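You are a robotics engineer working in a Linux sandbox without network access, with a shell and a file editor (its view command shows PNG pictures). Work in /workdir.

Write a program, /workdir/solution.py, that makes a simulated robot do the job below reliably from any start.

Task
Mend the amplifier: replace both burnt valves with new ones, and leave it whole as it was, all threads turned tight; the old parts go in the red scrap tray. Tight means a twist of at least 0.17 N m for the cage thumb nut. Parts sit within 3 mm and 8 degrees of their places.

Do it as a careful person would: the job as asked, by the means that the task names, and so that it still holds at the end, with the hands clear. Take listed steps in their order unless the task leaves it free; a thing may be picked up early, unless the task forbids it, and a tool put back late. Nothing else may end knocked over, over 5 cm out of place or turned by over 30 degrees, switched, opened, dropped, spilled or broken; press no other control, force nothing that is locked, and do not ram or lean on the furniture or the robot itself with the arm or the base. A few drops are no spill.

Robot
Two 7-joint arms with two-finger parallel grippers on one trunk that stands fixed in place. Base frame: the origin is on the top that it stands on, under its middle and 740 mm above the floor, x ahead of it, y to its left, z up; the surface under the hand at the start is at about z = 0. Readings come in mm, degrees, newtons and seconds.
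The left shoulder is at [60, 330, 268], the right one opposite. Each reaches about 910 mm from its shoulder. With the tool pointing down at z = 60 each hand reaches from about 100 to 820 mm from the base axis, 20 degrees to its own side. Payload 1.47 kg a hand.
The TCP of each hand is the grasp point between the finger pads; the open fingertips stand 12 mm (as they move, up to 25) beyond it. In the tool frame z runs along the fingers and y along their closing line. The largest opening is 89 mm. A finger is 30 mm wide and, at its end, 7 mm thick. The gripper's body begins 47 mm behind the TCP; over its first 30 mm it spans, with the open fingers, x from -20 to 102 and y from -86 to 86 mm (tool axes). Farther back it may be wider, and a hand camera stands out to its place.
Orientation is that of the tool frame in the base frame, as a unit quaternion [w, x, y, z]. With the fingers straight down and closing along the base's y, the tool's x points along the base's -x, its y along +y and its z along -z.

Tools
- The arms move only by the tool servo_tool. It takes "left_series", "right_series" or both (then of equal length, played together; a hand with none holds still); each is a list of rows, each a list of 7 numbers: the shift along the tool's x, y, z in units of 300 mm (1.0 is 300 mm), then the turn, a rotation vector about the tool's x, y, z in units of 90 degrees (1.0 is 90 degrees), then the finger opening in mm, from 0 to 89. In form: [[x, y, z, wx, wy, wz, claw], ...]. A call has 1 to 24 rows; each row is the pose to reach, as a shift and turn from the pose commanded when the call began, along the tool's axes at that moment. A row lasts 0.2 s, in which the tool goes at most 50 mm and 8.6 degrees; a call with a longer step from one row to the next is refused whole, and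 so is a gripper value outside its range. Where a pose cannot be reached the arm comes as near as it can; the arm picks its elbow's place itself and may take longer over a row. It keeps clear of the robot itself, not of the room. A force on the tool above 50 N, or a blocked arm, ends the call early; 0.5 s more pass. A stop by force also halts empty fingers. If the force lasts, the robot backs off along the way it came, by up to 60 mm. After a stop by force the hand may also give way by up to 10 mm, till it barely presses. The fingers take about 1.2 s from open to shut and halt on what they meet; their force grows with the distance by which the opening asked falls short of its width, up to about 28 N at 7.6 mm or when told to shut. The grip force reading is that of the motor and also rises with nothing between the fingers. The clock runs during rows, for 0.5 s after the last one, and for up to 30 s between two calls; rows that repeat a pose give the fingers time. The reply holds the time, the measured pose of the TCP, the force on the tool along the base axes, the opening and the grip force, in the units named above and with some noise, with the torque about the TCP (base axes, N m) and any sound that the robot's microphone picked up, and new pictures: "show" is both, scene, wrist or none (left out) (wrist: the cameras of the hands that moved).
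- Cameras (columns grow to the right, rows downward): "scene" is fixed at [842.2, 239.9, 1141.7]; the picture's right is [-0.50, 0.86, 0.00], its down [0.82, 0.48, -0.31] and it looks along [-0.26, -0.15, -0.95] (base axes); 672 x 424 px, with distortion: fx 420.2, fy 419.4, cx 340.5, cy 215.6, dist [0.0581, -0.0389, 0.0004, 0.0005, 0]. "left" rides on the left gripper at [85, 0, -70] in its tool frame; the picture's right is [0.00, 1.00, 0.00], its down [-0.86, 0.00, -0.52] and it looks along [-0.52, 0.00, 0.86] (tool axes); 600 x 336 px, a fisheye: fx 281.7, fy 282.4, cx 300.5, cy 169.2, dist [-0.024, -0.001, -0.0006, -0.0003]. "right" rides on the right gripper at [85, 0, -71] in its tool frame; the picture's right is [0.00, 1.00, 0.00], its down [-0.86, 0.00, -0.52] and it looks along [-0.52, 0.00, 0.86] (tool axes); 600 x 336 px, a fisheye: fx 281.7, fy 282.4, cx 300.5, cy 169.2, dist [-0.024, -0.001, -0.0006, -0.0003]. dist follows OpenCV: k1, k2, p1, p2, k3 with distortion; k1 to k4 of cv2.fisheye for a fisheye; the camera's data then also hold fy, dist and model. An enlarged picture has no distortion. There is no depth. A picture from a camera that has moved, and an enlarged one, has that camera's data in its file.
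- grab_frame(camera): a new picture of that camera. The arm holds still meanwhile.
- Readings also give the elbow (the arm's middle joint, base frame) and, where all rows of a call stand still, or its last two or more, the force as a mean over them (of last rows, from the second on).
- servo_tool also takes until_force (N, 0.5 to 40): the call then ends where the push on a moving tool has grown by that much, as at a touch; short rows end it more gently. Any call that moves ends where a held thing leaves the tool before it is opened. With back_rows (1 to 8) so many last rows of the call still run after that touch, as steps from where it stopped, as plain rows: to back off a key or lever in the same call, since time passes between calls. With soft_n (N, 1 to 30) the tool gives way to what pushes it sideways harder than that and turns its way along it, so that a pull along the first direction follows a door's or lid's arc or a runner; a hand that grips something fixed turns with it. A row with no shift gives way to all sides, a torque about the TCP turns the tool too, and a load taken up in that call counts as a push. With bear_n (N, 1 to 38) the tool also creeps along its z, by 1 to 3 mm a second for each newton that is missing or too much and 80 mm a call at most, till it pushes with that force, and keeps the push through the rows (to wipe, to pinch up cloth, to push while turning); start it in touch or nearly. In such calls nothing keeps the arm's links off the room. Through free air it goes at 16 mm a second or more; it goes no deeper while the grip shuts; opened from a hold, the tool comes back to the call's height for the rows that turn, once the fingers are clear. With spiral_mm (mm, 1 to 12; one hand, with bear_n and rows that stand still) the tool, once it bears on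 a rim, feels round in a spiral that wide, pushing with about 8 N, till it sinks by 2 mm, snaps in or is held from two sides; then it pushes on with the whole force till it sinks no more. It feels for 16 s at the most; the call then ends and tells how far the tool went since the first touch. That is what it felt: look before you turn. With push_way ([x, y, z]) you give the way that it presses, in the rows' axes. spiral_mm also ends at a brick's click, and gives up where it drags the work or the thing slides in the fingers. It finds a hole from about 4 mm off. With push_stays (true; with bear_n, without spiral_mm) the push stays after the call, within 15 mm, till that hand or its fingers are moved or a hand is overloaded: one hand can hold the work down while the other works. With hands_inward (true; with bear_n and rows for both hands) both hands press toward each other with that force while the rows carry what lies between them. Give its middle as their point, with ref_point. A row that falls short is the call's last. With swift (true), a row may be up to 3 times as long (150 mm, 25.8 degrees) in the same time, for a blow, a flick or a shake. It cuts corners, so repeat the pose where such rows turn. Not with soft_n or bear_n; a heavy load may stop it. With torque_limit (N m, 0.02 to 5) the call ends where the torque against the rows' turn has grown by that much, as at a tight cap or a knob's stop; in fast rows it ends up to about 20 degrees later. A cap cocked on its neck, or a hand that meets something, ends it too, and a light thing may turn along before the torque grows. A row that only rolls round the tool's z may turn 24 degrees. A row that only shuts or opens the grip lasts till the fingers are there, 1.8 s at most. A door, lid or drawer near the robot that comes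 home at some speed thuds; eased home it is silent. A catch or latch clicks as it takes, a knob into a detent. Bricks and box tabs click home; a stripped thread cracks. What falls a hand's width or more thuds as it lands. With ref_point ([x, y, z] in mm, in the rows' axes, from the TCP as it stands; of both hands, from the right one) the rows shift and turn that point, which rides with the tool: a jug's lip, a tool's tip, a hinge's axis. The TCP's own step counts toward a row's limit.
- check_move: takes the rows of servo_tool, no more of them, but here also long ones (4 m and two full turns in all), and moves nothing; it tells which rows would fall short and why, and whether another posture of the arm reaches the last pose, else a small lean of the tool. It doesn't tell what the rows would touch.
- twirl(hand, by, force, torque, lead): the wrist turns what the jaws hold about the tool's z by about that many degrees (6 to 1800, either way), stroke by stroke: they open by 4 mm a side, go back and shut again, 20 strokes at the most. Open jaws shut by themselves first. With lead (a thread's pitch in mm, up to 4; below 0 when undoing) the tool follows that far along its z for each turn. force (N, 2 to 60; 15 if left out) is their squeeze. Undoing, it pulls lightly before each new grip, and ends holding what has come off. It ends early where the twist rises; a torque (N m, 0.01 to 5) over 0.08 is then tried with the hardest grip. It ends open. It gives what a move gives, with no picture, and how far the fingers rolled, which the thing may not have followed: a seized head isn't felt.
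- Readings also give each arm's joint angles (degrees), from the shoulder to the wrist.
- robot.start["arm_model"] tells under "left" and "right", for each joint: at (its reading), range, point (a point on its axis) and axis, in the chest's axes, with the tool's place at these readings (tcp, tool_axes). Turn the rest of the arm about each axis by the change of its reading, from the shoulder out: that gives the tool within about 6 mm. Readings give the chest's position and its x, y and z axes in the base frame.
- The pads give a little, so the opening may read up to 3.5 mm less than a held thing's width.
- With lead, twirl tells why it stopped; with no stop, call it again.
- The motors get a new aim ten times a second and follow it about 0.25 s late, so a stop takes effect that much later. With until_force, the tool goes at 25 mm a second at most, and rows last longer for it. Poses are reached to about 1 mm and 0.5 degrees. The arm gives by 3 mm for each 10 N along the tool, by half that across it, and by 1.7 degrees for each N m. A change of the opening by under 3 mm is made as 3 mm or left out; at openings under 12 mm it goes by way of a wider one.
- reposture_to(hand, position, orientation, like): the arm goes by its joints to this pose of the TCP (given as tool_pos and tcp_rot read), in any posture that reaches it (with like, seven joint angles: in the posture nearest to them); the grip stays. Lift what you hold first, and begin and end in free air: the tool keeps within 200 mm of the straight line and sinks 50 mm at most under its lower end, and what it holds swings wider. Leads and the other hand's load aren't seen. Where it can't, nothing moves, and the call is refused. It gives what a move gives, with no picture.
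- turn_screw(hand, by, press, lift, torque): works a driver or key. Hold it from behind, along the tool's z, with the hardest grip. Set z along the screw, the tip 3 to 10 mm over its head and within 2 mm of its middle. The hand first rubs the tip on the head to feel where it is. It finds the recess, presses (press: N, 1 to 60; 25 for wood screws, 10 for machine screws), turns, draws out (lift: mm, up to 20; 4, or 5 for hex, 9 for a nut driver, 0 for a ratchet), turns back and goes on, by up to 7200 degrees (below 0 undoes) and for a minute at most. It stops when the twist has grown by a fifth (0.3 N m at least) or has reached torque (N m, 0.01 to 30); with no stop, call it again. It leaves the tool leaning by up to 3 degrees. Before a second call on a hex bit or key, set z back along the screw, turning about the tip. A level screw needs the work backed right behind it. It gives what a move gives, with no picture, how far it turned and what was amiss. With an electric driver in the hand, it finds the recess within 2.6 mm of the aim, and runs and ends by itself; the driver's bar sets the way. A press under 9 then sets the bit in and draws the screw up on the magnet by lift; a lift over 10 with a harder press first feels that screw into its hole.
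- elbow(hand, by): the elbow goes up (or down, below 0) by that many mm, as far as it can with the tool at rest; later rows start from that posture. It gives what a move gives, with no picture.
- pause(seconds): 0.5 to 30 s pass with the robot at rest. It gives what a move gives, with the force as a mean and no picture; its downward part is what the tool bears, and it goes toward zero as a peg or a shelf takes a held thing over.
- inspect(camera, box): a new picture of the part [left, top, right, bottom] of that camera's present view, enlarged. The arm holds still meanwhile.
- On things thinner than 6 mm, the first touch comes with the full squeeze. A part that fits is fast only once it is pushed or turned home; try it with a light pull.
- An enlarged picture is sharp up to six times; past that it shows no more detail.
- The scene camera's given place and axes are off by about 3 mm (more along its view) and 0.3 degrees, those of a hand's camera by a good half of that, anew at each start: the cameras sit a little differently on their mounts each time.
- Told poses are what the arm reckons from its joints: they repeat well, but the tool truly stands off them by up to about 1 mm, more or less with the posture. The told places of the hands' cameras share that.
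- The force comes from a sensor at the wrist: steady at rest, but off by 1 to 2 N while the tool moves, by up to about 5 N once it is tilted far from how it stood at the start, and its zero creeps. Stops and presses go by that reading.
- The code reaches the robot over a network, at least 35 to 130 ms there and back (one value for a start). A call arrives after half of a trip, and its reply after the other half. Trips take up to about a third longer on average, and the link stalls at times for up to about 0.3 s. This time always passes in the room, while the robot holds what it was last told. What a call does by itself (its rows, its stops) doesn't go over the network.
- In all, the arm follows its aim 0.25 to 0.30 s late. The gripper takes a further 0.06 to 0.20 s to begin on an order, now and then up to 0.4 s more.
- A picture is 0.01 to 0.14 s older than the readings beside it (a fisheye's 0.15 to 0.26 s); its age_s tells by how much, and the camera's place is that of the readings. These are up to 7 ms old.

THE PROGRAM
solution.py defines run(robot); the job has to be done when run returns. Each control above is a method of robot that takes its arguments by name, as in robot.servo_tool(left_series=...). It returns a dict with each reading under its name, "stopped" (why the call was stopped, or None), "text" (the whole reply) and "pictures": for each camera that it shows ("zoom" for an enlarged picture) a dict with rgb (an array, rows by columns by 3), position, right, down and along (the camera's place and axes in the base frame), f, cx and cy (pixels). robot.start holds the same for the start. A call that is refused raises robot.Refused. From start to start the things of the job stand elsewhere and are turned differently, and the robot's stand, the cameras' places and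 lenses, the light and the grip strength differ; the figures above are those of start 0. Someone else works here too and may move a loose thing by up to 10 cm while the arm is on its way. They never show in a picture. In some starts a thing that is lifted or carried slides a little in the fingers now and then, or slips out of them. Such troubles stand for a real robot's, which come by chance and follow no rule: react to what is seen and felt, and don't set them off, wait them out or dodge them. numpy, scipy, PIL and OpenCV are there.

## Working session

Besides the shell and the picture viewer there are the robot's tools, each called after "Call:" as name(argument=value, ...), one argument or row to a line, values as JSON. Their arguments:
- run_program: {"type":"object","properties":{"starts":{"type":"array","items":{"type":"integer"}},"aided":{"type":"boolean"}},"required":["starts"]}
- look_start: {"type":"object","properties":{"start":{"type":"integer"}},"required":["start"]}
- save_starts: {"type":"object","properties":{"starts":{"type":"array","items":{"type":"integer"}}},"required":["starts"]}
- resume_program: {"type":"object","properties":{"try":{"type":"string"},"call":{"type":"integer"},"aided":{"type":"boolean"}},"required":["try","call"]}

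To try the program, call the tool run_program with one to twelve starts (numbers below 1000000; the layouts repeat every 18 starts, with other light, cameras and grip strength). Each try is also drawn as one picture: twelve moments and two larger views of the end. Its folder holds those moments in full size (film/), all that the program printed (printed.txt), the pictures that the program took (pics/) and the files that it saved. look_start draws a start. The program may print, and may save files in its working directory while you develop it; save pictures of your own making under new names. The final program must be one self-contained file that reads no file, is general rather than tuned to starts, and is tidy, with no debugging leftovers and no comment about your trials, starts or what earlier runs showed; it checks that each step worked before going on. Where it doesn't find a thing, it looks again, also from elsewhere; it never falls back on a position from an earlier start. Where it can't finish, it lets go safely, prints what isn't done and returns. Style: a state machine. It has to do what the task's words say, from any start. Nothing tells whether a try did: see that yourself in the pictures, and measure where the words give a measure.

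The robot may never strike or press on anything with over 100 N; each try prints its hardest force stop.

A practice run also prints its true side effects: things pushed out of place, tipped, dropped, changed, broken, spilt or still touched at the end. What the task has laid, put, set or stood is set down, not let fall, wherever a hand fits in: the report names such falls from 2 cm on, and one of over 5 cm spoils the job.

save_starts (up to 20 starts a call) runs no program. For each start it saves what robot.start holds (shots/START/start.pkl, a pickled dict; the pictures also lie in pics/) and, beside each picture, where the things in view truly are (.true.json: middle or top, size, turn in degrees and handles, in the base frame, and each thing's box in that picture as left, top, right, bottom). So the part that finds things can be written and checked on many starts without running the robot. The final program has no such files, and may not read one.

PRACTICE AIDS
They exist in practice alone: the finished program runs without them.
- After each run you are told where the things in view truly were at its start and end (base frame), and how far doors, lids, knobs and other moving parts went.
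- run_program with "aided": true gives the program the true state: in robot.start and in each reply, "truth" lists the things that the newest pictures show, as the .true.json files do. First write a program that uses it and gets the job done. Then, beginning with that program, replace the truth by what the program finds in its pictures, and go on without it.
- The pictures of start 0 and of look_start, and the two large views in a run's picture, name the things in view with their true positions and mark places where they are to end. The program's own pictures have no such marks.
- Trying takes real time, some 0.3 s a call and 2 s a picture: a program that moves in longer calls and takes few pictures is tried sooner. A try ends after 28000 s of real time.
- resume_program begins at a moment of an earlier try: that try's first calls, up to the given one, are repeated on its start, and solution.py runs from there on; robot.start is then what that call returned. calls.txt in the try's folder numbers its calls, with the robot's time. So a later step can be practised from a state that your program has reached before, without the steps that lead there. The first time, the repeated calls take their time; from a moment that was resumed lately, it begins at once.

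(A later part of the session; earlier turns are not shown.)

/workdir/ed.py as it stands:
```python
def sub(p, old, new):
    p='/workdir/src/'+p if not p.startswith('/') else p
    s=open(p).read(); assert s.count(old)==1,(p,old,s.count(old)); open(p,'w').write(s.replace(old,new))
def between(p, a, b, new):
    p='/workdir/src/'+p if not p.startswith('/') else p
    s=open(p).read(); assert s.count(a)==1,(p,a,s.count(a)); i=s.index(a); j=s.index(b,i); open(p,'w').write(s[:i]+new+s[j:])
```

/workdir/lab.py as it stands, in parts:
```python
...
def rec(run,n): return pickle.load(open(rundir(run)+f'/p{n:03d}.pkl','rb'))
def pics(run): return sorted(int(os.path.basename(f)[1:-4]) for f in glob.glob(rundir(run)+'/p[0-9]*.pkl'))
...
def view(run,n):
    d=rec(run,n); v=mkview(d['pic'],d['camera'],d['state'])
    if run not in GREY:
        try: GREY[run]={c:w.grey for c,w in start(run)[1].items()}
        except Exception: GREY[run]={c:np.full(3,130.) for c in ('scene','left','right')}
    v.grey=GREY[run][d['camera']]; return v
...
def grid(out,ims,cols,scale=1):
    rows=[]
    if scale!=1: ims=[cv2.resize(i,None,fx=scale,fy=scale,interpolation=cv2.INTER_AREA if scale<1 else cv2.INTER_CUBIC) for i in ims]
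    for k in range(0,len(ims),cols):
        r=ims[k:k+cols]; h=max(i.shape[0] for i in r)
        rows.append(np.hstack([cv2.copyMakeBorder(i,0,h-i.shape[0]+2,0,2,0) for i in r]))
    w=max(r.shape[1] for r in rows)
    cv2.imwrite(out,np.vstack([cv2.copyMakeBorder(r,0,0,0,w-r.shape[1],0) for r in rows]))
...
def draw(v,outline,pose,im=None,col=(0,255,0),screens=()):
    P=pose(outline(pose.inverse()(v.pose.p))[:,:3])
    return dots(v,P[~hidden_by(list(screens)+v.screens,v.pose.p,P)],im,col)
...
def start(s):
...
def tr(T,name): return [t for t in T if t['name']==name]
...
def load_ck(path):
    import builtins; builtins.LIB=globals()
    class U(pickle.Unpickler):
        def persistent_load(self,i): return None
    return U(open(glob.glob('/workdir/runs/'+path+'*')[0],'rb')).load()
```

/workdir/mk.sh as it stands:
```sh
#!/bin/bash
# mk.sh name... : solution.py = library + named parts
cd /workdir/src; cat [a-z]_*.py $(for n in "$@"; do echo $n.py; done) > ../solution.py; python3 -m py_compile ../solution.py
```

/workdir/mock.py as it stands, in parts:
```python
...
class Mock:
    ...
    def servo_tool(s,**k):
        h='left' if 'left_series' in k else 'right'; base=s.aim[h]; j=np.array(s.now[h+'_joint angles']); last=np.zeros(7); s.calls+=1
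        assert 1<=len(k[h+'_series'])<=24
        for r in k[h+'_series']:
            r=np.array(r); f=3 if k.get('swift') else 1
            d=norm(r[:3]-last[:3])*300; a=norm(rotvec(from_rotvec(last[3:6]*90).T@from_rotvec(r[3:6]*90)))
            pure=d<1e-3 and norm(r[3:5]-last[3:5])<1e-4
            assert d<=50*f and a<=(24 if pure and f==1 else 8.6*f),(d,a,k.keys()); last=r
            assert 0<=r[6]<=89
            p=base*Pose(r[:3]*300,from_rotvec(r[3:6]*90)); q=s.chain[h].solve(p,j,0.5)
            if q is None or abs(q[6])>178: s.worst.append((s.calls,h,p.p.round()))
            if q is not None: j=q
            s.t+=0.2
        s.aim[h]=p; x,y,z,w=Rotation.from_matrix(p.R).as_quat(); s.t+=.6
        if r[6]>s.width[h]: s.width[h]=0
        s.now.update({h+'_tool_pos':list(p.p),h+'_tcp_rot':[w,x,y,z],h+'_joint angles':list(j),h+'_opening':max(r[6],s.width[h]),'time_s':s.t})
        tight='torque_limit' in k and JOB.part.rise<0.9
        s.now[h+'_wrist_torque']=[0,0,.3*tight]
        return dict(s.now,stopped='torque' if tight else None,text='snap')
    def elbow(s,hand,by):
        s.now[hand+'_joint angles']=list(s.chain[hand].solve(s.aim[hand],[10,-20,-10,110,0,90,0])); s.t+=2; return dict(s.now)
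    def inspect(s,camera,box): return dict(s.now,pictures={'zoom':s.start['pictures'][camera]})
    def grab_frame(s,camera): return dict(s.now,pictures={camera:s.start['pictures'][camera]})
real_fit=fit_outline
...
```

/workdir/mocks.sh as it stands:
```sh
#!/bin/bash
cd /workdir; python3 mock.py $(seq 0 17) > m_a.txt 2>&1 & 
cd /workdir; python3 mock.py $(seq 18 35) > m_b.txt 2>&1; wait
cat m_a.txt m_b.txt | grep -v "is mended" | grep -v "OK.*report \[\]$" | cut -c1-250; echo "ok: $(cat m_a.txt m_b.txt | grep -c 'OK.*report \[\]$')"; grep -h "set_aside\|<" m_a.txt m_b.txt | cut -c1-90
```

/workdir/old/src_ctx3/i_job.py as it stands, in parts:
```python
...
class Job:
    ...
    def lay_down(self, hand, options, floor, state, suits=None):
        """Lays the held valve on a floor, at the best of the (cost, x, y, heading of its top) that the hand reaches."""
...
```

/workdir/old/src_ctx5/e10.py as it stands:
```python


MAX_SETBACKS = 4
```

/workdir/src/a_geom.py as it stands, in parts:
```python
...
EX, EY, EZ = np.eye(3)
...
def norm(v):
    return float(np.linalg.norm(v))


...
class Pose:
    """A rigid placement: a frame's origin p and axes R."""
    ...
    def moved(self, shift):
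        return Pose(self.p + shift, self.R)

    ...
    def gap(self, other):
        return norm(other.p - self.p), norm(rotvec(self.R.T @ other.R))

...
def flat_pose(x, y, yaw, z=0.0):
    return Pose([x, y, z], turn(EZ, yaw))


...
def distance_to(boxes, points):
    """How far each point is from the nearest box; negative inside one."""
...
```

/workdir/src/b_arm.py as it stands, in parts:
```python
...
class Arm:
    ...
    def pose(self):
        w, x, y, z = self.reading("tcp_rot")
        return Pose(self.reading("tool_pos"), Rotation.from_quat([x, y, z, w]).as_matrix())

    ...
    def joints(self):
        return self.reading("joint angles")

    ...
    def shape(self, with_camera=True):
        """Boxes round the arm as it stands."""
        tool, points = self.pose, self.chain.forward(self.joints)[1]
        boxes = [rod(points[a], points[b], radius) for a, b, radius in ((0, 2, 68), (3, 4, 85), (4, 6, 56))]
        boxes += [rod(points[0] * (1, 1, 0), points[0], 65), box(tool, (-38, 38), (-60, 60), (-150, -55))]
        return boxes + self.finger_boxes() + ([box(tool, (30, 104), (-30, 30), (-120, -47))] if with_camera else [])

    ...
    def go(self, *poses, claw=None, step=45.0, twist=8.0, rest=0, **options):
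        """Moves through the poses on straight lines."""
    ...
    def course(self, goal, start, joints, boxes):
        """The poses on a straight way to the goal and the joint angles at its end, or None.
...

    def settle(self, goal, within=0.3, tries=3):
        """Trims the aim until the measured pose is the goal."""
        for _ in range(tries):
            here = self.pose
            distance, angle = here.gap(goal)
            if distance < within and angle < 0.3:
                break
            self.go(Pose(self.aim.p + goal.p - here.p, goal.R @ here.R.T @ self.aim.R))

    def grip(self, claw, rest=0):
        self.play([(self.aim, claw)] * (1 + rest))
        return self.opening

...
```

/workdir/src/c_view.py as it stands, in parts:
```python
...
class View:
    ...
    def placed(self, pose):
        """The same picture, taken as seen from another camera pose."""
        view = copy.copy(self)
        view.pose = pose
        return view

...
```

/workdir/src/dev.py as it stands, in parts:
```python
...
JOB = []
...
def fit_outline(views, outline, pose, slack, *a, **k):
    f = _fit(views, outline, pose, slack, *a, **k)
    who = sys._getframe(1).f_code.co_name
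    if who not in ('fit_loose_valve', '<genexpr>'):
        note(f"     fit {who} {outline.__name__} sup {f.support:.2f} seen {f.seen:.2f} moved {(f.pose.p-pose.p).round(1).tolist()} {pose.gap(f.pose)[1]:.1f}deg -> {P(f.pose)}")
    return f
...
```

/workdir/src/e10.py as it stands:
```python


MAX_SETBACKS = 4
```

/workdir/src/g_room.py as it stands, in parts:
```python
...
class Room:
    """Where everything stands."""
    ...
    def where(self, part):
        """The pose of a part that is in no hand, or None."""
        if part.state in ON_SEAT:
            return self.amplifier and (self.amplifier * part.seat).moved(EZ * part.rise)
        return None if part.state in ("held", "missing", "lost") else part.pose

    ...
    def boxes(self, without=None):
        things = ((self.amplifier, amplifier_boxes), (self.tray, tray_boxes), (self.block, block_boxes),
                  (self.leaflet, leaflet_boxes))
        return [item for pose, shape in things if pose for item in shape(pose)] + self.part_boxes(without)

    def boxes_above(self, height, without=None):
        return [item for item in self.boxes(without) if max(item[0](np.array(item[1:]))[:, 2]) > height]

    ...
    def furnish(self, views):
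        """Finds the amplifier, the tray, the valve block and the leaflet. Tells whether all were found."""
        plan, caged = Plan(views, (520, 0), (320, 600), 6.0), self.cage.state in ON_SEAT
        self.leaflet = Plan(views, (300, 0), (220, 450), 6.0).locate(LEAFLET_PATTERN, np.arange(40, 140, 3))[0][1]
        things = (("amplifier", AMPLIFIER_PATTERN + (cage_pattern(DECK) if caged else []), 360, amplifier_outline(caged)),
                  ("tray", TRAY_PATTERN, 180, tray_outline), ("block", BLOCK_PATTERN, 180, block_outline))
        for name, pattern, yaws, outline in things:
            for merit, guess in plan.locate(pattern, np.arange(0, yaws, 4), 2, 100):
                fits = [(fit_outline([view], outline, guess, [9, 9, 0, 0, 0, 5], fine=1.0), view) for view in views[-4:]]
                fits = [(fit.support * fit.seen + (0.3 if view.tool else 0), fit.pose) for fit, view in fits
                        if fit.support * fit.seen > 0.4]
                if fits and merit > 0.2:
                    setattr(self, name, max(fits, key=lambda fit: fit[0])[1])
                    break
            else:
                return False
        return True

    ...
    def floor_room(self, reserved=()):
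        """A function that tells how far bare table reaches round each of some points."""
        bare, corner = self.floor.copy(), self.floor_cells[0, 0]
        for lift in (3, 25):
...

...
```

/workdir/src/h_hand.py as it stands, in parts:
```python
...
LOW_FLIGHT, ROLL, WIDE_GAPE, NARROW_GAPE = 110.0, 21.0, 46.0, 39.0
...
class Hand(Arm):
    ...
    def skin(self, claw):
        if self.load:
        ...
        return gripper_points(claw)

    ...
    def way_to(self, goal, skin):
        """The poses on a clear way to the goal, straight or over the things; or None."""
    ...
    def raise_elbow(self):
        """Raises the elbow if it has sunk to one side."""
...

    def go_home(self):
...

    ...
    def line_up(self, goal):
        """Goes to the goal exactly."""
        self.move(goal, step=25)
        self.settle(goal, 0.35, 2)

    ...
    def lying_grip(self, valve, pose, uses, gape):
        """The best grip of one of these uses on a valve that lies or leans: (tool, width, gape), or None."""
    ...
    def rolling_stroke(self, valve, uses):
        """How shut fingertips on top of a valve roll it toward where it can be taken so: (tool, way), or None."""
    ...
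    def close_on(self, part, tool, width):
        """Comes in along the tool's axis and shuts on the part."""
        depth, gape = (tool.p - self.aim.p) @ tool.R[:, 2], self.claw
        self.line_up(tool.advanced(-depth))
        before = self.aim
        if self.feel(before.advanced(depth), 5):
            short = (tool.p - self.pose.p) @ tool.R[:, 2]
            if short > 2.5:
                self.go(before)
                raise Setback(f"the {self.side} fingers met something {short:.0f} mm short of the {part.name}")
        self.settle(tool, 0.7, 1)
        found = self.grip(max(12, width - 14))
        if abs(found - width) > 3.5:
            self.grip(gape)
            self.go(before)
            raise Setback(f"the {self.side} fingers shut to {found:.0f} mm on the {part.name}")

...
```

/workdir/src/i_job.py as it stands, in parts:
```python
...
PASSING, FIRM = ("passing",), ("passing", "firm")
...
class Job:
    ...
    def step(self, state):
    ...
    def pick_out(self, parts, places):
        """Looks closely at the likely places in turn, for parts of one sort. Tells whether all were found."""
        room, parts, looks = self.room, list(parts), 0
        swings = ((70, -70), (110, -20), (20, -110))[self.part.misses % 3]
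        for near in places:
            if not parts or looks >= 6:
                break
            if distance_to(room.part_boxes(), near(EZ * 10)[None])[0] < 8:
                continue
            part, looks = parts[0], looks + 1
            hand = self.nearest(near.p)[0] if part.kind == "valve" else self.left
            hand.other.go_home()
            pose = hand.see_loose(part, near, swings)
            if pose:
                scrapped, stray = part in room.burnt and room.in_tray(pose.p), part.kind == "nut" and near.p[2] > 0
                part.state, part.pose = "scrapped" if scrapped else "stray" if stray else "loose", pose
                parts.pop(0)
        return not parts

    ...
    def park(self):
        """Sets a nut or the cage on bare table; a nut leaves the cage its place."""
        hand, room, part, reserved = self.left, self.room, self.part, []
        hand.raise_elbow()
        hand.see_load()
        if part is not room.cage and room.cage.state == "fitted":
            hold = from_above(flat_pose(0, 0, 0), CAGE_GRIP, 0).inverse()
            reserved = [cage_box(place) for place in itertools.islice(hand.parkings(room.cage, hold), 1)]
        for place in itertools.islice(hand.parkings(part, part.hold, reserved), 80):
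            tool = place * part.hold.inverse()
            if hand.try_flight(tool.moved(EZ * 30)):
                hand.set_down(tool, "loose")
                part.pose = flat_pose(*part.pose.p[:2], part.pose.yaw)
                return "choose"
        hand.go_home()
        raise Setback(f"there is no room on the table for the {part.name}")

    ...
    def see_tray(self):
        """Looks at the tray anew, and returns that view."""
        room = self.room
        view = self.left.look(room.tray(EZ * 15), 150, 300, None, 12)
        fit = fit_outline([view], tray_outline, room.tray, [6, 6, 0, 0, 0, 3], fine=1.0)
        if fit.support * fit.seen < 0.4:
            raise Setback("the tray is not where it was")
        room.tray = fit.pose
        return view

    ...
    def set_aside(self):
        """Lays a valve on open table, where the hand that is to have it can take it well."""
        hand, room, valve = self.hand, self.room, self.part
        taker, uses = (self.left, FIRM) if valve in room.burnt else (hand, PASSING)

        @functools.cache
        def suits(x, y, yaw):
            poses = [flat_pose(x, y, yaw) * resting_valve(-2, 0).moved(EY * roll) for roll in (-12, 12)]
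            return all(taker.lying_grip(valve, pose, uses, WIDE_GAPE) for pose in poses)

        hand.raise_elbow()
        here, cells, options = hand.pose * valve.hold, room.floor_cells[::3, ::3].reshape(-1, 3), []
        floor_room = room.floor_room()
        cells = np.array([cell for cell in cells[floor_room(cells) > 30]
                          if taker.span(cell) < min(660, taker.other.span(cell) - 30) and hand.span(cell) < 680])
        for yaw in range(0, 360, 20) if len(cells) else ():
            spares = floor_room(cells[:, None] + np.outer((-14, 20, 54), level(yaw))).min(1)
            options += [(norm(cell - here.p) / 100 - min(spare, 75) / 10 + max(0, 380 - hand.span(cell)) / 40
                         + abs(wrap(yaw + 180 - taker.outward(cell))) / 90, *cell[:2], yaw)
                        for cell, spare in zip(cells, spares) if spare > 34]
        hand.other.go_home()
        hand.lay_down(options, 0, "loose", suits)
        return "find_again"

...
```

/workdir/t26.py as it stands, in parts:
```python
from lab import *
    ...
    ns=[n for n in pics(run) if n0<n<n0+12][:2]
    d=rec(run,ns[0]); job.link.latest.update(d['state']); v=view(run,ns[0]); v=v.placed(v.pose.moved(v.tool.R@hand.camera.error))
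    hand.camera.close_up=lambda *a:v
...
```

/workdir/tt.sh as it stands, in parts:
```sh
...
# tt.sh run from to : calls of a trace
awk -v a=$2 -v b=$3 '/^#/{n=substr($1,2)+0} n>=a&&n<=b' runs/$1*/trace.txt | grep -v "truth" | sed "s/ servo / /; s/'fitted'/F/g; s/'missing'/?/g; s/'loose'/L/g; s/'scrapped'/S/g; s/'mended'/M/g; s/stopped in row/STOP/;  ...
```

```bash
cd /workdir; sed -i "s/^    d=rec(run,ns\[0\])/    if not ns: continue\n    d=rec(run,ns[0])/" t26.py; python3 t26.py | tail -n +5; sed -n '/^def mount_error/,$p' src/d_fit.py
```

```text
019_start85 187 l cam [-0.7  0.6  2.2] prior [ 0.7 -0.6 31.7] [ 0.002 -0.002 -1.   ] d mid [ 0.9  1.5 -0.9] d tip [ 0.4  1.4 -0.9] stop 559.4,41.7,128.0
019_start85 282 l cam [-0.7  0.6  2.2] prior [ 0.1 -0.4 32.3] [-0.003  0.002 -1.   ] d mid [ 0.5  0.9 -0.7] d tip [-0.   1.  -0.7] stop 562.8,93.8,126.8
022_start60 157 r cam [-1.5  1.9  2.1] prior [ 0.1 -0.  32. ] [-0.002 -0.006 -1.   ] d mid [-0.9  0.3 -0.1] d tip [-1.8  0.  -0.1] stop 575.3,89.7,122.6
022_start60 187 r cam [-1.5  1.9  2.1] prior [-0.2 -0.1 32.1] [-0.002  0.002 -1.   ] d mid [-1.2  0.3  0.2] d tip [-2.3  0.4  0.2] stop 583.1,38.5,122.8
022_start89 227 l cam [-1.  -0.2 -2.7] prior [-0.7  0.1 32.2] [-0.004  0.005 -1.   ] d mid [ 0.3 -0.5 -0.4] d tip [ 0.2 -0.2 -0.4] stop 652.4,141.6,122.2
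022_start89 297 l cam [-1.  -0.2 -2.7] prior [-0.2 -0.2 32.1] [-0.001 -0.001 -1.   ] d mid [-0.4 -0.2  0.6] d tip [-0.5 -0.2  0.6] stop 650.7,194.0,122.1
023_start60 157 r cam [-1.5  1.9  2.1] prior [ 0.1 -0.  32. ] [-0.002 -0.006 -1.   ] d mid [-1.2  0.3  0.5] d tip [-2.   0.   0.5] stop 575.4,90.8,128.9
023_start60 194 r cam [-1.5  1.9  2.1] prior [ 0.  -0.1 32.5] [ 0.004  0.001 -1.   ] d mid [-1.3  0.5  0.5] d tip [-2.1  0.6  0.5] stop 581.7,38.8,129.7
def mount_error(views, outline, pose, slack, height, screens=()):
    """How far a hand's camera sits off its told place, from a level outline at that height seen from several sides."""
    rows, places = [np.hstack([np.zeros((3, 2)), 0.05 * np.eye(3)])], [np.zeros(3)]
    for view in views:
        fit = fit_outline([view], outline, pose, slack, screens)
        if fit.support < 0.45:
            return None
        ray = fit.pose(EZ * height) - view.pose.p
        rows.append(np.hstack([np.eye(2), np.outer(ray[:2] / ray[2], view.tool.R[2]) - view.tool.R[:2]]))
        places.append(fit.pose.p[:2])
    error = np.linalg.lstsq(np.vstack(rows), np.concatenate(places), rcond=None)[0][2:]
    return error if norm(error) < 9 else None
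```

```bash
cd /workdir; python3 - <<'EOF'
from ed import *
between('b_arm.py','''    def settle(self''','''    def grip(self''','''    def settle(self, goal):
        """Trims the aim if the tool has come to rest beside the goal."""
        here = self.pose
        miss = goal.p - here.p
        if norm(np.cross(miss, goal.R[:, 2])) > 1.0 or here.gap(goal)[1] > 0.7:
            self.go(Pose(self.aim.p + 0.7 * miss, goal.R @ here.R.T @ self.aim.R))

''')
sub('h_hand.py','self.settle(goal, 0.35, 2)','self.settle(goal)')
sub('h_hand.py','self.settle(tool, 0.7, 1)','self.settle(tool)')
EOF
grep -n "settle" src/[a-z]_*.py; awk '/ck|== search_block/{f=1} f' runs/022_start89/trace.txt | grep -v "^#" | cut -c1-175 | sed -n 1,62p | sed "s/'fitted'/F/g; s/'missing'/?/g; s/'loose'/L/g; s/'scrapped'/S/g; s/'mended'/M/g"; ls runs/022_start89/ck_1[4-9]* runs/022_start89/ck_2[0-2]*
```

```text
src/b_arm.py:196:    def settle(self, goal):
src/h_hand.py:164:        self.settle(goal)
src/h_hand.py:382:        self.settle(tool)
     fit furnish block_outline sup 1.00 seen 1.00 moved [2.2, 0.5, -0.0] 1.7deg -> [630.2,-131.5,-0.0] yaw 89.7 z[0.0,-0.0,1.0]
     fit furnish block_outline sup 0.86 seen 1.00 moved [-0.3, 8.0, 0.0] 1.4deg -> [627.7,-124.0,0.0] yaw 89.4 z[0.0,-0.0,1.0]
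     fit furnish block_outline sup 0.67 seen 1.00 moved [-0.0, 7.7, -0.0] 2.5deg -> [628.0,-124.3,-0.0] yaw 90.5 z[0.0,-0.0,1.0]
     fit furnish block_outline sup 1.00 seen 1.00 moved [3.6, 0.0, -0.0] 1.3deg -> [631.6,-132.0,-0.0] yaw 89.3 z[-0.0,-0.0,1.0]
== measure (call 10) real 36s [F, F, F, F, F, ?, ?]
     fit mount_error nut_outline sup 0.86 seen 1.00 moved [-0.5, -7.9, -0.0] 0.0deg -> [647.6,232.0,142.5] yaw 91.3 z[0.0,0.0,1.0]
     fit mount_error nut_outline sup 0.84 seen 1.00 moved [0.8, -2.7, 0.0] 0.0deg -> [649.0,237.1,142.5] yaw 91.3 z[0.0,-0.0,1.0]
     fit mount_error nut_outline sup 0.80 seen 1.00 moved [0.3, -4.1, -0.0] 0.0deg -> [648.4,235.8,142.5] yaw 91.3 z[0.0,0.0,1.0]
      mount_error [-1.03 -0.21 -2.67]
     fit measure nut_outline sup 0.80 seen 1.00 moved [0.1, -5.3, -0.0] 0.0deg -> [648.2,234.5,142.5] yaw 91.3 z[0.0,-0.0,1.0]
     fit measure nut_outline sup 0.80 seen 1.00 moved [1.0, -5.4, 0.0] 0.0deg -> [652.4,98.5,142.5] yaw 91.3 z[0.0,-0.0,1.0]
== undo_nut (call 18) real 61s [F, F, F, F, F, ?, ?]
     fit sight nut_outline sup 0.81 seen 1.00 moved [-0.2, 0.1, 0.0] 0.0deg -> [648.0,234.6,142.5] yaw 91.7 z[-0.0,0.0,1.0]
== park (call 41) real 279s ['held', F, F, F, F, ?, ?]
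     fit see_load nut_outline sup 0.91 seen 0.93 moved [0.8, -0.5, -1.0] 0.3deg -> [649.2,233.8,171.1] yaw 160.2 z[0.004,-0.008,1.0]
== undo_nut (call 48) real 314s [L, F, F, F, F, ?, ?]
     fit sight nut_outline sup 0.84 seen 1.00 moved [-0.8, -0.1, 0.0] 0.0deg -> [651.5,98.5,142.5] yaw 91.7 z[0.0,-0.0,1.0]
== park (call 71) real 525s [L, 'held', F, F, F, ?, ?]
     fit see_load nut_outline sup 0.85 seen 1.00 moved [0.5, -0.2, 0.1] 0.4deg -> [652.0,97.5,172.0] yaw 152.7 z[0.002,-0.004,1.0]
== lift_cage (call 78) real 560s [L, L, F, F, F, ?, ?]
     fit sight cage_outline sup 0.75 seen 1.00 moved [-0.1, 0.5, 0.0] 0.1deg -> [650.2,167.0,50.0] yaw 91.9 z[-0.0,-0.0,1.0]
== park (call 88) real 593s [L, L, 'held', F, F, ?, ?]
     fit see_load cage_outline sup 0.95 seen 0.89 moved [-0.4, 0.2, 0.8] 0.5deg -> [649.6,166.8,168.7] yaw 92.1 z[-0.001,-0.006,1.0]
== pull_valve (call 94) real 621s [L, L, L, F, F, ?, ?]
     fit pull_valve <lambda> sup 0.77 seen 0.53 moved [0.2, 0.3, -0.0] 0.4deg -> [650.5,166.9,-0.0] yaw 92.1 z[0.0,-0.0,1.0]
== scrap (call 104) real 655s [L, L, L, 'held', F, ?, ?]
     fit see_load valve_outline sup 0.62 seen 0.85 moved [-0.1, 2.4, -0.6] 1.9deg -> [648.9,195.4,214.4] yaw 1.7 z[0.002,0.032,0.999]
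     fit see_tray tray_outline sup 0.55 seen 0.91 moved [-0.2, 1.2, -0.0] 1.3deg -> [670.6,449.4,-0.0] yaw 97.9 z[0.0,-0.0,1.0]
== check_tray (call 112) real 696s [L, L, L, S, F, ?, ?]
     fit see_tray tray_outline sup 0.66 seen 1.00 moved [5.7, 1.1, -0.0] 0.1deg -> [676.3,450.4,-0.0] yaw 97.9 z[0.0,-0.0,1.0]
      fit_loose_valve 1.00 [638.2,444.6,16.1] yaw -167.5 z[-0.787,-0.617,-0.003]
== pull_valve (call 114) real 705s [L, L, L, S, F, ?, ?]
     fit pull_valve <lambda> sup 0.67 seen 0.52 moved [0.4, 0.3, 0.0] 0.5deg -> [650.7,166.8,0.0] yaw 92.2 z[0.0,-0.0,1.0]
== scrap (call 124) real 741s [L, L, L, S, 'held', ?, ?]
     fit see_load valve_outline sup 0.67 seen 0.87 moved [-0.5, -0.4, 1.3] 0.9deg -> [650.8,141.4,217.2] yaw 1.7 z[0.005,-0.02,1.0]
     fit see_tray tray_outline sup 0.64 seen 0.91 moved [0.1, 0.1, 0.0] 0.1deg -> [676.4,450.6,-0.0] yaw 97.8 z[0.0,-0.0,1.0]
== check_tray (call 132) real 777s [L, L, L, S, S, ?, ?]
     fit see_tray tray_outline sup 0.99 seen 1.00 moved [-1.3, 11.7, 0.0] 0.0deg -> [675.1,462.3,0.0] yaw 97.9 z[-0.0,-0.0,1.0]
      fit_loose_valve 1.00 [708.4,483.3,8.9] yaw 112.2 z[-0.403,0.91,-0.094]
      fit_loose_valve 1.00 [638.6,443.5,17.2] yaw -150.0 z[-0.789,-0.615,-0.01]
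== search_seats (call 134) real 784s [L, L, L, S, S, ?, ?]
== search_block (call 134) real 784s [L, L, L, S, S, ?, ?]
     fit search_block block_outline sup 1.00 seen 1.00 moved [1.1, 0.3, -0.0] 0.1deg -> [631.3,-131.2,-0.0] yaw 89.8 z[0.0,-0.0,1.0]
     fit mount_error block_outline sup 0.90 seen 1.00 moved [-0.9, 1.2, 0.0] 0.2deg -> [630.4,-130.0,-0.0] yaw 90.0 z[0.0,-0.0,1.0]
     fit mount_error block_outline sup 0.80 seen 1.00 moved [-0.5, 0.6, -0.0] 0.4deg -> [630.8,-130.6,-0.0] yaw 90.1 z[0.0,-0.0,1.0]
     fit mount_error block_outline sup 0.84 seen 1.00 moved [-0.1, -0.4, 0.0] 0.1deg -> [631.2,-131.6,-0.0] yaw 89.9 z[-0.0,0.0,1.0]
      mount_error [ 1.7  -0.09 -2.16]
     fit search_block block_outline sup 0.99 seen 1.00 moved [-0.7, 0.5, -0.0] 0.2deg -> [630.6,-130.7,-0.0] yaw 90.0 z[-0.0,-0.0,1.0]
     fit search_block valve_outline sup 0.15 seen 1.00 moved [1.3, 4.8, 0.0] 1.7deg -> [631.9,-88.9,54.0] yaw 90.0 z[-0.014,-0.026,1.0]
     fit search_block valve_outline sup 0.08 seen 1.00 moved [-0.1, -0.2, 0.0] 0.8deg -> [630.4,-167.9,54.0] yaw 90.0 z[-0.011,0.009,1.0]
      likely valve [[679, -67, 0], [579, -119, 0], [535, -387, 0], [623, 37, 110], [855, -271, 0], [511, -367, 0], [475, -355, 0], [567, -391, 0]]
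      fit_loose_valve 1.00 [690.4,-87.7,13.0] yaw -88.0 z[0.032,-0.998,-0.049]
      looks_burnt False
      fit_loose_valve 1.00 [579.2,-137.5,12.9] yaw -87.9 z[0.051,-0.998,-0.044]
      looks_burnt False
== fetch_lying (call 152) real 844s [L, L, L, S, S, L, L]
== roll_away (call 152) real 845s [L, L, L, S, S, L, L]
     fit sight valve_outline sup 0.51 seen 1.00 moved [-0.1, -0.5, -0.0] 0.9deg -> [690.2,-88.2,15.3] yaw -88.2 z[0.017,-0.999,-0.035]
== find_again (call 162) real 880s [L, L, L, S, S, L, L]
      fit_loose_valve 1.00 [700.5,-87.8,13.1] yaw -87.9 z[0.045,-0.998,-0.045]
      looks_burnt False
== fetch_lying (call 166) real 893s [L, L, L, S, S, L, L]
runs/022_start89/ck_152_fetch_lying.pkl
runs/022_start89/ck_152_roll_away.pkl
runs/022_start89/ck_162_find_again.pkl
runs/022_start89/ck_166_fetch_lying.pkl
runs/022_start89/ck_166_pick_up.pkl
runs/022_start89/ck_177_recover.pkl
runs/022_start89/ck_177_set_aside.pkl
runs/022_start89/ck_179_survey.pkl
runs/022_start89/ck_188_set_aside.pkl
runs/022_start89/ck_194_find_again.pkl
runs/022_start89/ck_198_fetch_lying.pkl
runs/022_start89/ck_198_pick_up.pkl
runs/022_start89/ck_208_hand_over.pkl
runs/022_start89/ck_227_plug.pkl
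```

```bash
cd /workdir; cat > t27.py <<'EOF'
from lab import *
ims=[]
for run,ns in (('022_start89',(107,114,127,134)),('022_start60',(106,113))):
  job,_=load_ck(run+'/ck_13'); 
  for n in ns:
    n=min(pics(run),key=lambda k:abs(k-n))
    v=view(run,n); v=v.placed(v.pose.moved(v.tool.R@job.left.camera.error))
    ims.append(draw(v,tray_outline,flat_pose(670.6,449.4,97.9) if '89' in run else job.room.tray)); print(n,v.rgb.shape)
grid('v/a.png',[cv2.resize(i,(440,int(440*i.shape[0]/i.shape[1]))) for i in ims],3)
EOF
python3 t27.py; sed -n '/^def fit_outline/,/^def mount_error/p' src/d_fit.py; sed -n '/^def oblong_edge/,/^def lathe/p' src/d_fit.py
```

```text
107 (600, 600, 3)
114 (600, 600, 3)
127 (600, 600, 3)
134 (600, 600, 3)
106 (600, 600, 3)
113 (600, 600, 3)
def fit_outline(views, outline, pose, slack, screens=(), frame=None, faint=0.05, fine=0.5):
    """Moves a pose until its outline lies on the pictures' edges.

    slack is how far off the pose may be: shifts along and turns about its own axes or the frame's, 0 for what is known."""
    slack, screens, frame = np.array(slack, float), list(screens), frame or pose
    body = frame.inverse() * pose
    random, moved = np.random.default_rng(0), np.zeros(6)
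    fine = max(fine, 1.5 / max(view.scale(pose.p) for view in views))
    reach = max(1.5 * slack[:3].max(), 2 * fine)
    while True:
        steps, strength, J, total = edge_profiles(views, outline, frame * body, frame, reach, screens)
        if len(J) < 12:
            return Fit(pose, 0.0, 0.0)
        worth = strength / (strength + faint)
        spread = slack * min(1.0, reach / (1.5 * slack[:3].max()))
        mean, root = np.zeros(6), np.diag(spread * 0.6)
        for _ in range(10):
            trials = mean + random.standard_normal((500, 6)) @ root.T
            trials[0] = mean
            cells = np.clip(np.rint((trials @ J.T) / reach * 30 + 30).astype(int), 0, 60)
            merit = worth[np.arange(len(J)), cells].mean(1)
            merit -= 0.01 * np.sum(((moved + trials) / np.maximum(slack, 1e-6)) ** 2, 1)
            best = trials[np.argsort(-merit)[:40]]
            root = np.linalg.cholesky(np.cov(best.T) * 1.2 + 0.1 * root @ root.T + 1e-14 * np.eye(6))
            mean = best.mean(0)
        moved += mean
        frame = frame * Pose(mean[:3], from_rotvec(mean[3:]))
        if reach <= 3 * fine:
            break
        reach = max(reach / 2.5, 3 * fine)
    free = slack > 0
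    for _ in range(3):
        steps, strength, J, total = edge_profiles(views, outline, frame * body, frame, 2 * fine, screens)
        if len(J) < 12:
            return Fit(pose, 0.0, 0.0)
        peaks = np.argmax(strength * np.exp(-0.5 * (steps / (2 * fine)) ** 2), 1)
        peak, offset = strength[np.arange(len(J)), peaks], steps[peaks]
        prior, change = np.diag((0.3 * fine / slack[free]) ** 2), np.zeros(free.sum())
        for _ in range(8):
            error = offset - J[:, free] @ change
            weight = (peak / (peak + faint)) ** 2 / (1 + (error / (0.5 * fine)) ** 2) ** 2
            normal = J[:, free].T @ (weight[:, None] * J[:, free]) + prior
            change = np.linalg.solve(normal, J[:, free].T @ (weight * offset) - prior @ moved[free])
        step = np.zeros(6)
        step[free] = change
        moved += step
        frame = frame * Pose(step[:3], from_rotvec(step[3:]))
    return Fit(frame * body, float(np.mean((peak > 0.6 * faint) & (np.abs(error) < fine))), len(J) / total)


def mount_error(views, outline, pose, slack, height, screens=()):
def oblong_edge(x0, x1, y0, y1, z, shade=0, spacing=6.0):
    corners = [vec(x0, y0, z), vec(x1, y0, z), vec(x1, y1, z), vec(x0, y1, z)]
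    return np.vstack([straight_edge(a, b, np.cross(unit(b - a), EZ), shade, max(4, int(norm(b - a) / spacing)))
                      for a, b in zip(corners, corners[1:] + corners[:1])])


def lathe_edges(profile, eye, shade=0, spacing=1.5):
```

View /workdir/v/a.png

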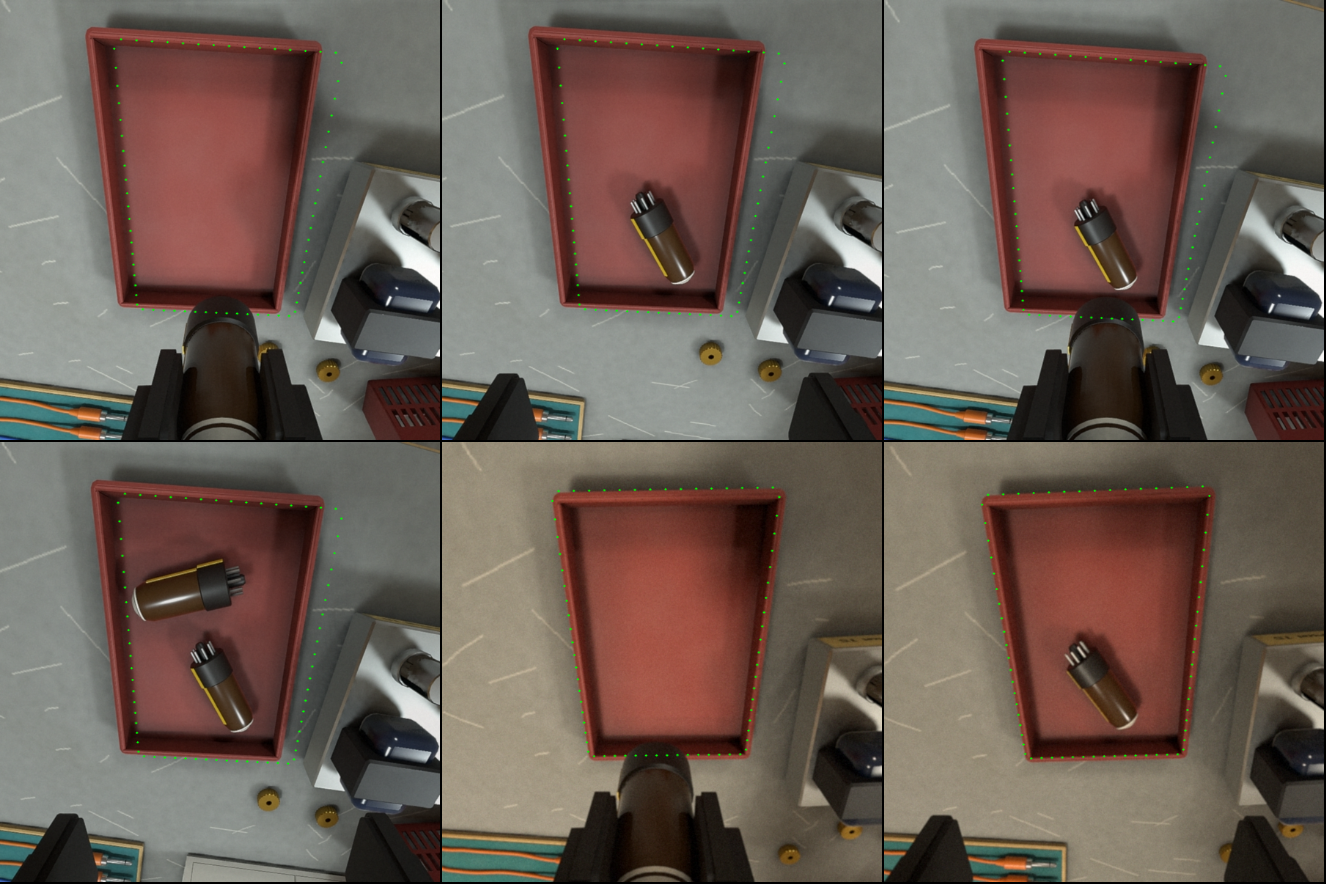

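```bash
cd /workdir; cat > t27.py <<'EOF'
from lab import *
import re
rng=np.random.default_rng(0)
for d in sorted(glob.glob('runs/0[12]*')):
    if not os.path.exists(d+'/trace.txt'): continue
    L=open(d+'/trace.txt').read().split('\n'); run=d[5:]
    for a,b in zip(L,L[1:]):
        if 'fit see_tray' in b and a.startswith('#'):
            n=int(a[1:].split()[0]); 
            try: v=view(run,n)
            except Exception: continue
            e=rec(run,n).get('error',{}).get('left',np.zeros(3)); v=v.placed(v.pose.moved(v.tool.R@e))
            t=tr(start(int(run.split('start')[1])%18)[2],'red scrap tray')[0]; c=t.get('centre') or t.get('top'); T=flat_pose(*c[:2],t['yaw'])
            out=[]
            for sl in (6,12,16):
                r=[fit_outline([v],tray_outline,T*flat_pose(*rng.uniform(-15,15,2),rng.uniform(-3,3)),[sl,sl,0,0,0,4],fine=1.0) for _ in range(10)]
                out.append(f"{sl}: {sum(norm(f.pose.p-T.p)<4 for f in r)} sup {max(f.support for f in r):.2f}")
            print(run,n,*out)
EOF
python3 t27.py; grep "furnish tray" runs/022_start89/trace.txt | cut -c1-150
```

```text
013_start3 101 6: 3 sup 0.96 12: 8 sup 0.96 16: 10 sup 0.96
013_start3 108 6: 7 sup 1.00 12: 10 sup 0.99 16: 10 sup 1.00
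013_start3 118 6: 3 sup 0.91 12: 9 sup 0.91 16: 10 sup 0.91
013_start3 125 6: 8 sup 1.00 12: 10 sup 1.00 16: 10 sup 1.00
015_start71 115 6: 6 sup 0.94 12: 10 sup 0.93 16: 10 sup 0.93
016_start67 71 6: 7 sup 0.93 12: 9 sup 0.93 16: 7 sup 0.93
016_start67 90 6: 6 sup 0.97 12: 9 sup 0.97 16: 7 sup 0.97
016_start70 86 6: 5 sup 0.57 12: 9 sup 0.57 16: 8 sup 0.51
018_start85 100 6: 5 sup 0.82 12: 10 sup 0.84 16: 10 sup 0.84
018_start85 107 6: 7 sup 0.76 12: 9 sup 0.79 16: 10 sup 0.79
018_start85 120 6: 4 sup 0.87 12: 10 sup 0.83 16: 10 sup 0.84
018_start85 127 6: 6 sup 0.83 12: 10 sup 0.86 16: 10 sup 0.86
022_start60 106 6: 5 sup 0.94 12: 10 sup 0.94 16: 10 sup 0.94
022_start60 113 6: 6 sup 1.00 12: 10 sup 1.00 16: 10 sup 1.00
022_start60 124 6: 6 sup 0.97 12: 9 sup 0.96 16: 9 sup 0.96
022_start60 131 6: 4 sup 1.00 12: 9 sup 1.00 16: 9 sup 1.00
022_start89 107 6: 1 sup 0.93 12: 0 sup 0.93 16: 0 sup 0.93
022_start89 114 6: 4 sup 1.00 12: 1 sup 1.00 16: 0 sup 1.00
022_start89 127 6: 4 sup 0.90 12: 0 sup 0.91 16: 0 sup 0.91
022_start89 134 6: 7 sup 1.00 12: 7 sup 1.00 16: 10 sup 1.00
     fit furnish tray_outline sup 0.77 seen 1.00 moved [0.8, -19.8, 0.0] 0.5deg -> [670.8,448.2,0.0] yaw 96.5 z[-0.0,-0.0,1.0]
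     fit furnish tray_outline sup 0.93 seen 0.81 moved [3.7, -5.1, 0.0] 2.3deg -> [673.7,462.9,0.0] yaw 98.3 z[0.0,0.0,1.0]
     fit furnish tray_outline sup 0.77 seen 1.00 moved [3.4, 3.4, 0.0] 1.7deg -> [673.4,471.4,0.0] yaw 97.7 z[0.0,-0.0,1.0]
     fit furnish tray_outline sup 0.96 seen 1.00 moved [9.6, -7.3, -0.0] 1.5deg -> [679.6,460.7,-0.0] yaw 97.5 z[-0.0,0.0,1.0]
     fit furnish tray_outline sup 0.73 seen 0.59 moved [-2.2, -17.6, -0.0] 0.3deg -> [673.8,450.4,-0.0] yaw 95.7 z[0.0,-0.0,1.0]
     fit furnish tray_outline sup 0.95 seen 0.79 moved [-2.4, -5.5, -0.0] 2.0deg -> [673.6,462.5,-0.0] yaw 98.0 z[-0.0,0.0,1.0]
     fit furnish tray_outline sup 0.80 seen 1.00 moved [-3.1, 1.1, 0.0] 1.7deg -> [672.9,469.1,0.0] yaw 97.7 z[0.0,-0.0,1.0]
     fit furnish tray_outline sup 0.94 seen 1.00 moved [3.7, -7.3, -0.0] 1.5deg -> [679.7,460.7,-0.0] yaw 97.5 z[0.0,-0.0,1.0]
```

```bash
cd /workdir; python3 - <<'EOF'
from ed import *
sub('g_room.py','''                fits = [(fit_outline([view], outline, guess, [9, 9, 0, 0, 0, 5], fine=1.0), view) for view in views[-4:]]
''','''                near = fit_outline(views[-4:], outline, guess, [13, 13, 0, 0, 0, 5], fine=2.0).pose
                fits = [(fit_outline([view], outline, near, [4, 4, 0, 0, 0, 2], fine=1.0), view) for view in views[-4:]]
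''')
sub('i_job.py','''room.tray, [6, 6, 0, 0, 0, 3], fine=1.0)''','''room.tray, [12, 12, 0, 0, 0, 4], fine=1.0)''')
EOF
cat > t28.py <<'EOF'
from lab import *
import lab
for d in sorted(glob.glob('runs/0[12]*')):
    run=d[5:]
    if not glob.glob(d+'/ck_000_survey.pkl') or not os.path.exists(d+'/start.pkl'): continue
    try: job,_=load_ck(run+'/'+os.path.basename(sorted(glob.glob(d+'/ck_*'))[-1])); first,_=load_ck(run+'/'+os.path.basename(sorted(glob.glob(d+'/ck_*'))[1]))
    except Exception: continue
    s,V,T=start(run); views=list(V.values())+[view(run,n) for n in pics(run)[:4]]
    room=Room(); t=time.time(); ok=room.furnish(views)
    print(run,ok,f'{time.time()-t:.0f}s',*[f"{n[:3]} new {(getattr(room,n).p-getattr(job.room,n).p)[:2].round(1)} old {(getattr(first.room,n).p-getattr(job.room,n).p)[:2].round(1)}" for n in ('amplifier','tray','block')])
EOF
python3 t28.py
```

```text
013_start3 True 1s amp new [-1.8  0.4] old [2. 7.] tra new [ -2.2 -10.2] old [ -2.3 -10.7] blo new [-0.2 -1. ] old [-0.2 -1. ]
015_start71 True 1s amp new [-0.  -0.1] old [0. 0.] tra new [-3.8  4.2] old [-0.2  4.8] blo new [-0.1 -0.7] old [-0.1 -0.7]
016_start67 True 1s amp new [-0.   0.5] old [0. 0.] tra new [0.  0.5] old [0.  0.6] blo new [0.1 0.5] old [0.1 0.5]
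016_start70 True 1s amp new [-0.1  0. ] old [0. 0.] tra new [-3.  -1.4] old [-2.9 -1.9] blo new [-2.5 -2.2] old [-2.5 -2.3]
017_start0 True 1s amp new [-0.1 -0.1] old [0. 0.] tra new [0.3 0.8] old [0. 0.] blo new [0.  0.1] old [0. 0.]
017_start53 True 1s amp new [-0.  0.] old [0. 0.] tra new [4.8 0.6] old [0. 0.] blo new [-0.  -0.1] old [0. 0.]
018_start85 True 1s amp new [-2.8  1.2] old [-2.8  1.2] tra new [1.3 7.6] old [ 1.3 -2. ] blo new [0.3 1. ] old [0.2 0.9]
022_start60 True 1s amp new [-2.3  1.1] old [-2.3  1. ] tra new [-2.   5.3] old [-1.8  6.8] blo new [ 2.3 -1.8] old [ 2.3 -1.6]
022_start89 True 1s amp new [-0.5  5. ] old [-0.6  5.4] tra new [0.5 2.2] old [ -2.2 -20.9] blo new [ 2.2 -4. ] old [ 2.4 -4. ]
```

```bash
cd /workdir; cat > m8.py <<'EOF'
"""mock from a checkpoint: m8.py ck [states]"""
import mock
from mock import *
def from_ck(path):
    job,state=load_ck(path); n=int(path.split('start')[1].split('/')[0])%18
    robot=Mock(n); robot.now=dict(job.link.latest); robot.aim={h.side:h.aim for h in job.hands}
    robot.width={h.side:h.opening if h.load else 0 for h in job.hands}; job.link.robot=robot; job.link.snaps=0; mock.JOB=job
    return job,state
if __name__=='__main__':
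    job,state=from_ck(sys.argv[1])
    for k in range(int(sys.argv[2])):
        t=time.time(); nxt=job.step(state); v=job.part
        print(state,f'{time.time()-t:.1f}s',job.purpose,job.hand and job.hand.side,v.state,v.pose and (v.pose.p.round(),v.pose.R[:,2].round(2)),job.hand and job.hand.joints.round(),flush=True); state=nxt
EOF
cat > t29.py <<'EOF'
from m8 import *
job,state=from_ck('022_start89/ck_177_set_aside'); room=job.room; v=job.part; print(v.hold.p,v.hold.R.round(2),v.width,v.misses)
im=np.where(room.floor,255,60).astype(np.uint8); fr=room.floor_room()(room.floor_cells); im=np.dstack([im,np.where(room.floor,np.clip(fr*3,0,255),60),im]).astype(np.uint8)
im[distance_to(room.boxes(),room.floor_cells+EZ*8)<0]=(0,0,255)
cv2.imwrite('v/a.png',cv2.resize(im[::-1,::-1],None,fx=4,fy=4,interpolation=0)); print(room.floor_cells[0,0],room.floor_cells[-1,-1])
for n in ('amplifier','block','leaflet'): print(n,getattr(room,n).p.round())
job,state=from_ck('022_start89/ck_166_fetch_lying'); v=job.part; print(v.pose.p,v.rolls)
for h in job.hands:
  for uses in (PASSING,FIRM,('pinch',)):
    t=time.time(); print(h.side,uses,[bool(h.lying_grip(v,v.pose,uses,g)) for g in (WIDE_GAPE,NARROW_GAPE)],bool(h.rolling_stroke(v,uses)),f'{time.time()-t:.1f}s')
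EOF
OMP_NUM_THREADS=1 python3 t29.py
```

```text
[1.97349900e+01 1.41301407e-02 1.60270498e+01] [[-0.   -0.   -1.  ]
 [-0.14 -0.99  0.  ]
 [-0.99  0.14  0.  ]] 28.3 0
[  98. -654.    0.] [902. 654.   0.]
amplifier [650. 167.   0.]
block [ 631. -131.   -0.]
leaflet [276. 234.   0.]
[700.53717934 -87.81288845  15.2922633 ] 1
left ('passing',) [False, False] False 0.4s
left ('passing', 'firm') [False, False] False 2.5s
left ('pinch',) [False, False] False 2.6s
right ('passing',) [False, False] False 0.6s
right ('passing', 'firm') [True, True] True 1.1s
right ('pinch',) [True, True] True 0.7s
```

View /workdir/v/a.png

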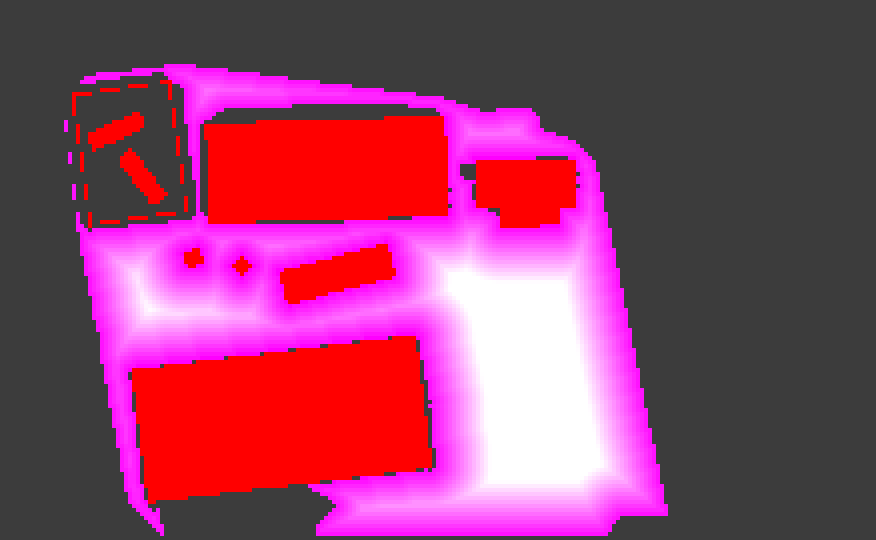

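```bash
cd /workdir; cat > t29.py <<'EOF'
from m8 import *
job,state=from_ck('022_start89/ck_177_set_aside'); room=job.room; v=job.part; h=job.hand
C=collections.Counter(); TT=collections.Counter()
def count(obj,name):
    f=getattr(obj,name)
    def g(*a,**k):
        t=time.time(); r=f(*a,**k); C[name,bool(r) if not isinstance(r,np.ndarray) else bool(r.min()>4)]+=1; TT[name]+=time.time()-t
        if time.time()-T0>40: print(C,TT); sys.exit()
        return r
    setattr(obj,name,g)
print(h.joints,h.aim.p, bool(h.course(h.home,h.aim,h.joints,room.boxes_above(105))), bool(h.way_to(h.home,h.skin(20))))
for n in ('reaches','lying_grip','try_flight'): count(h,n)
count(room,'clearance')
T0=time.time(); job.step(state); print(C,TT)
EOF
OMP_NUM_THREADS=1 python3 t29.py
```

```text
[ 19.9  67.9  -7.4  36.   10.8  83.9 -77.8] [ 710.09038779 -108.55635566   71.46833662] True True
Counter({('clearance', False): 806, ('clearance', True): 506, ('reaches', True): 492, ('lying_grip', True): 328, ('try_flight', False): 163}) Counter({'lying_grip': 29.40083646774292, 'clearance': 17.261167764663696, 'try_flight': 8.525297164916992, 'reaches': 4.841504812240601})
```

```bash
cd /workdir; python3 - <<'EOF'
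from ed import *
sub('i_job.py','''        hand.raise_elbow()
        here, cells, options = hand.pose * valve.hold, room.floor_cells[::3, ::3].reshape(-1, 3), []
''','''        here, cells, options = hand.pose * valve.hold, room.floor_cells[::3, ::3].reshape(-1, 3), []
''')
sub('i_job.py','''        hand.other.go_home()
        hand.lay_down(options, 0, "loose", suits)''','''        hand.other.go_home()
        hand.go_home()
        hand.lay_down(options, 0, "loose", suits)''')
sub('mock.py'.replace('mock.py','/workdir/mock.py'),"text='snap')","text='heard: snap' if 'until_force' not in k and JOB.part in JOB.room.new and p.p[2]<117 else '')")
sub('/workdir/mock.py',"s.t+=2; return dict(s.now)","s.t+=2; return dict(s.now,text='')")
sub('/workdir/mock.py',"return dict(s.now,pictures={'zoom'","return dict(s.now,text='',pictures={'zoom'")
sub('/workdir/mock.py',"return dict(s.now,pictures={camera","return dict(s.now,text='',pictures={camera")
EOF
export OMP_NUM_THREADS=1; python3 m8.py 022_start89/ck_177_set_aside 3; python3 m8.py 022_start89/ck_124_scrap 1;  python3 m8.py 022_start60/ck_121_scrap 1; grep -H "slip\|lost\|does not\|not " runs/0[12]*/printed.txt | cut -c1-170 | head -40
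```

```text
set_aside 0.4s set_aside right loose (array([479., -73.,  15.]), array([-0.77, -0.64, -0.03])) [ 30.  13.   2. 130.  -0.  35.  -9.]
find_again 0.0s set_aside right loose (array([479., -73.,  15.]), array([-0.77, -0.64, -0.03])) [ 37.  10.  -3. 115.   1.  55.  72.]
choose 0.0s set_aside right loose (array([479., -73.,  15.]), array([-0.77, -0.64, -0.03])) [ 37.  10.  -3. 115.   1.  55.  72.]
scrap 0.4s None left scrapped (array([717., 449.,  18.]), array([-0.38, -0.93, -0.03])) [ 21.  39. -21.  98. -49.  42. 111.]
scrap 0.4s None left scrapped (array([652., 363.,  18.]), array([-0.63, -0.78, -0.03])) [ 30.  26. -17. 122. -82.  41. 136.]
runs/015_start71/printed.txt:pick_up: the new valve has slipped out of the right hand
runs/016_start67/printed.txt:plug: the new valve does not come to rest where it should
runs/016_start67/printed.txt:plug: the new valve does not come to rest where it should
runs/019_start85/printed.txt:pick_up: the new valve has slipped out of the right hand
runs/019_start85/printed.txt:plug: the new valve does not go into its socket
runs/019_start85/printed.txt:pick_up: the new valve has slipped out of the left hand
runs/020_start85/printed.txt:    if not (self.try_flight(goal, claw) or self.try_flight(self.home, claw) and self.try_flight(goal, claw)):
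runs/020_start85/printed.txt:    raise Setback(f"the {part.name} has slipped out of the {self.side} hand")
runs/020_start85/printed.txt:<run_path>.Setback: the new valve has slipped out of the left hand
```

```bash
cd /workdir; export OMP_NUM_THREADS=1; time ./mocks.sh; echo "MAX_SETBACKS = 7" > src/e10.py; ./mk.sh dev e10
```

```text
ok: 36
13 OK sim 551s calls 254 cpu 7s roll_away set_aside fetch_part[410, 42] fetch_part[422, 19
16 OK sim 569s calls 262 cpu 7s roll_away roll_away set_aside fetch_part[434, 18] fetch_pa
30 OK sim 557s calls 253 cpu 7s roll_away set_aside fetch_part[338, -186] fetch_part[458, 
31 OK sim 553s calls 254 cpu 7s roll_away set_aside fetch_part[410, 42] fetch_part[422, 19
real	1m47.417s
user	3m31.717s
sys	0m0.717s
```

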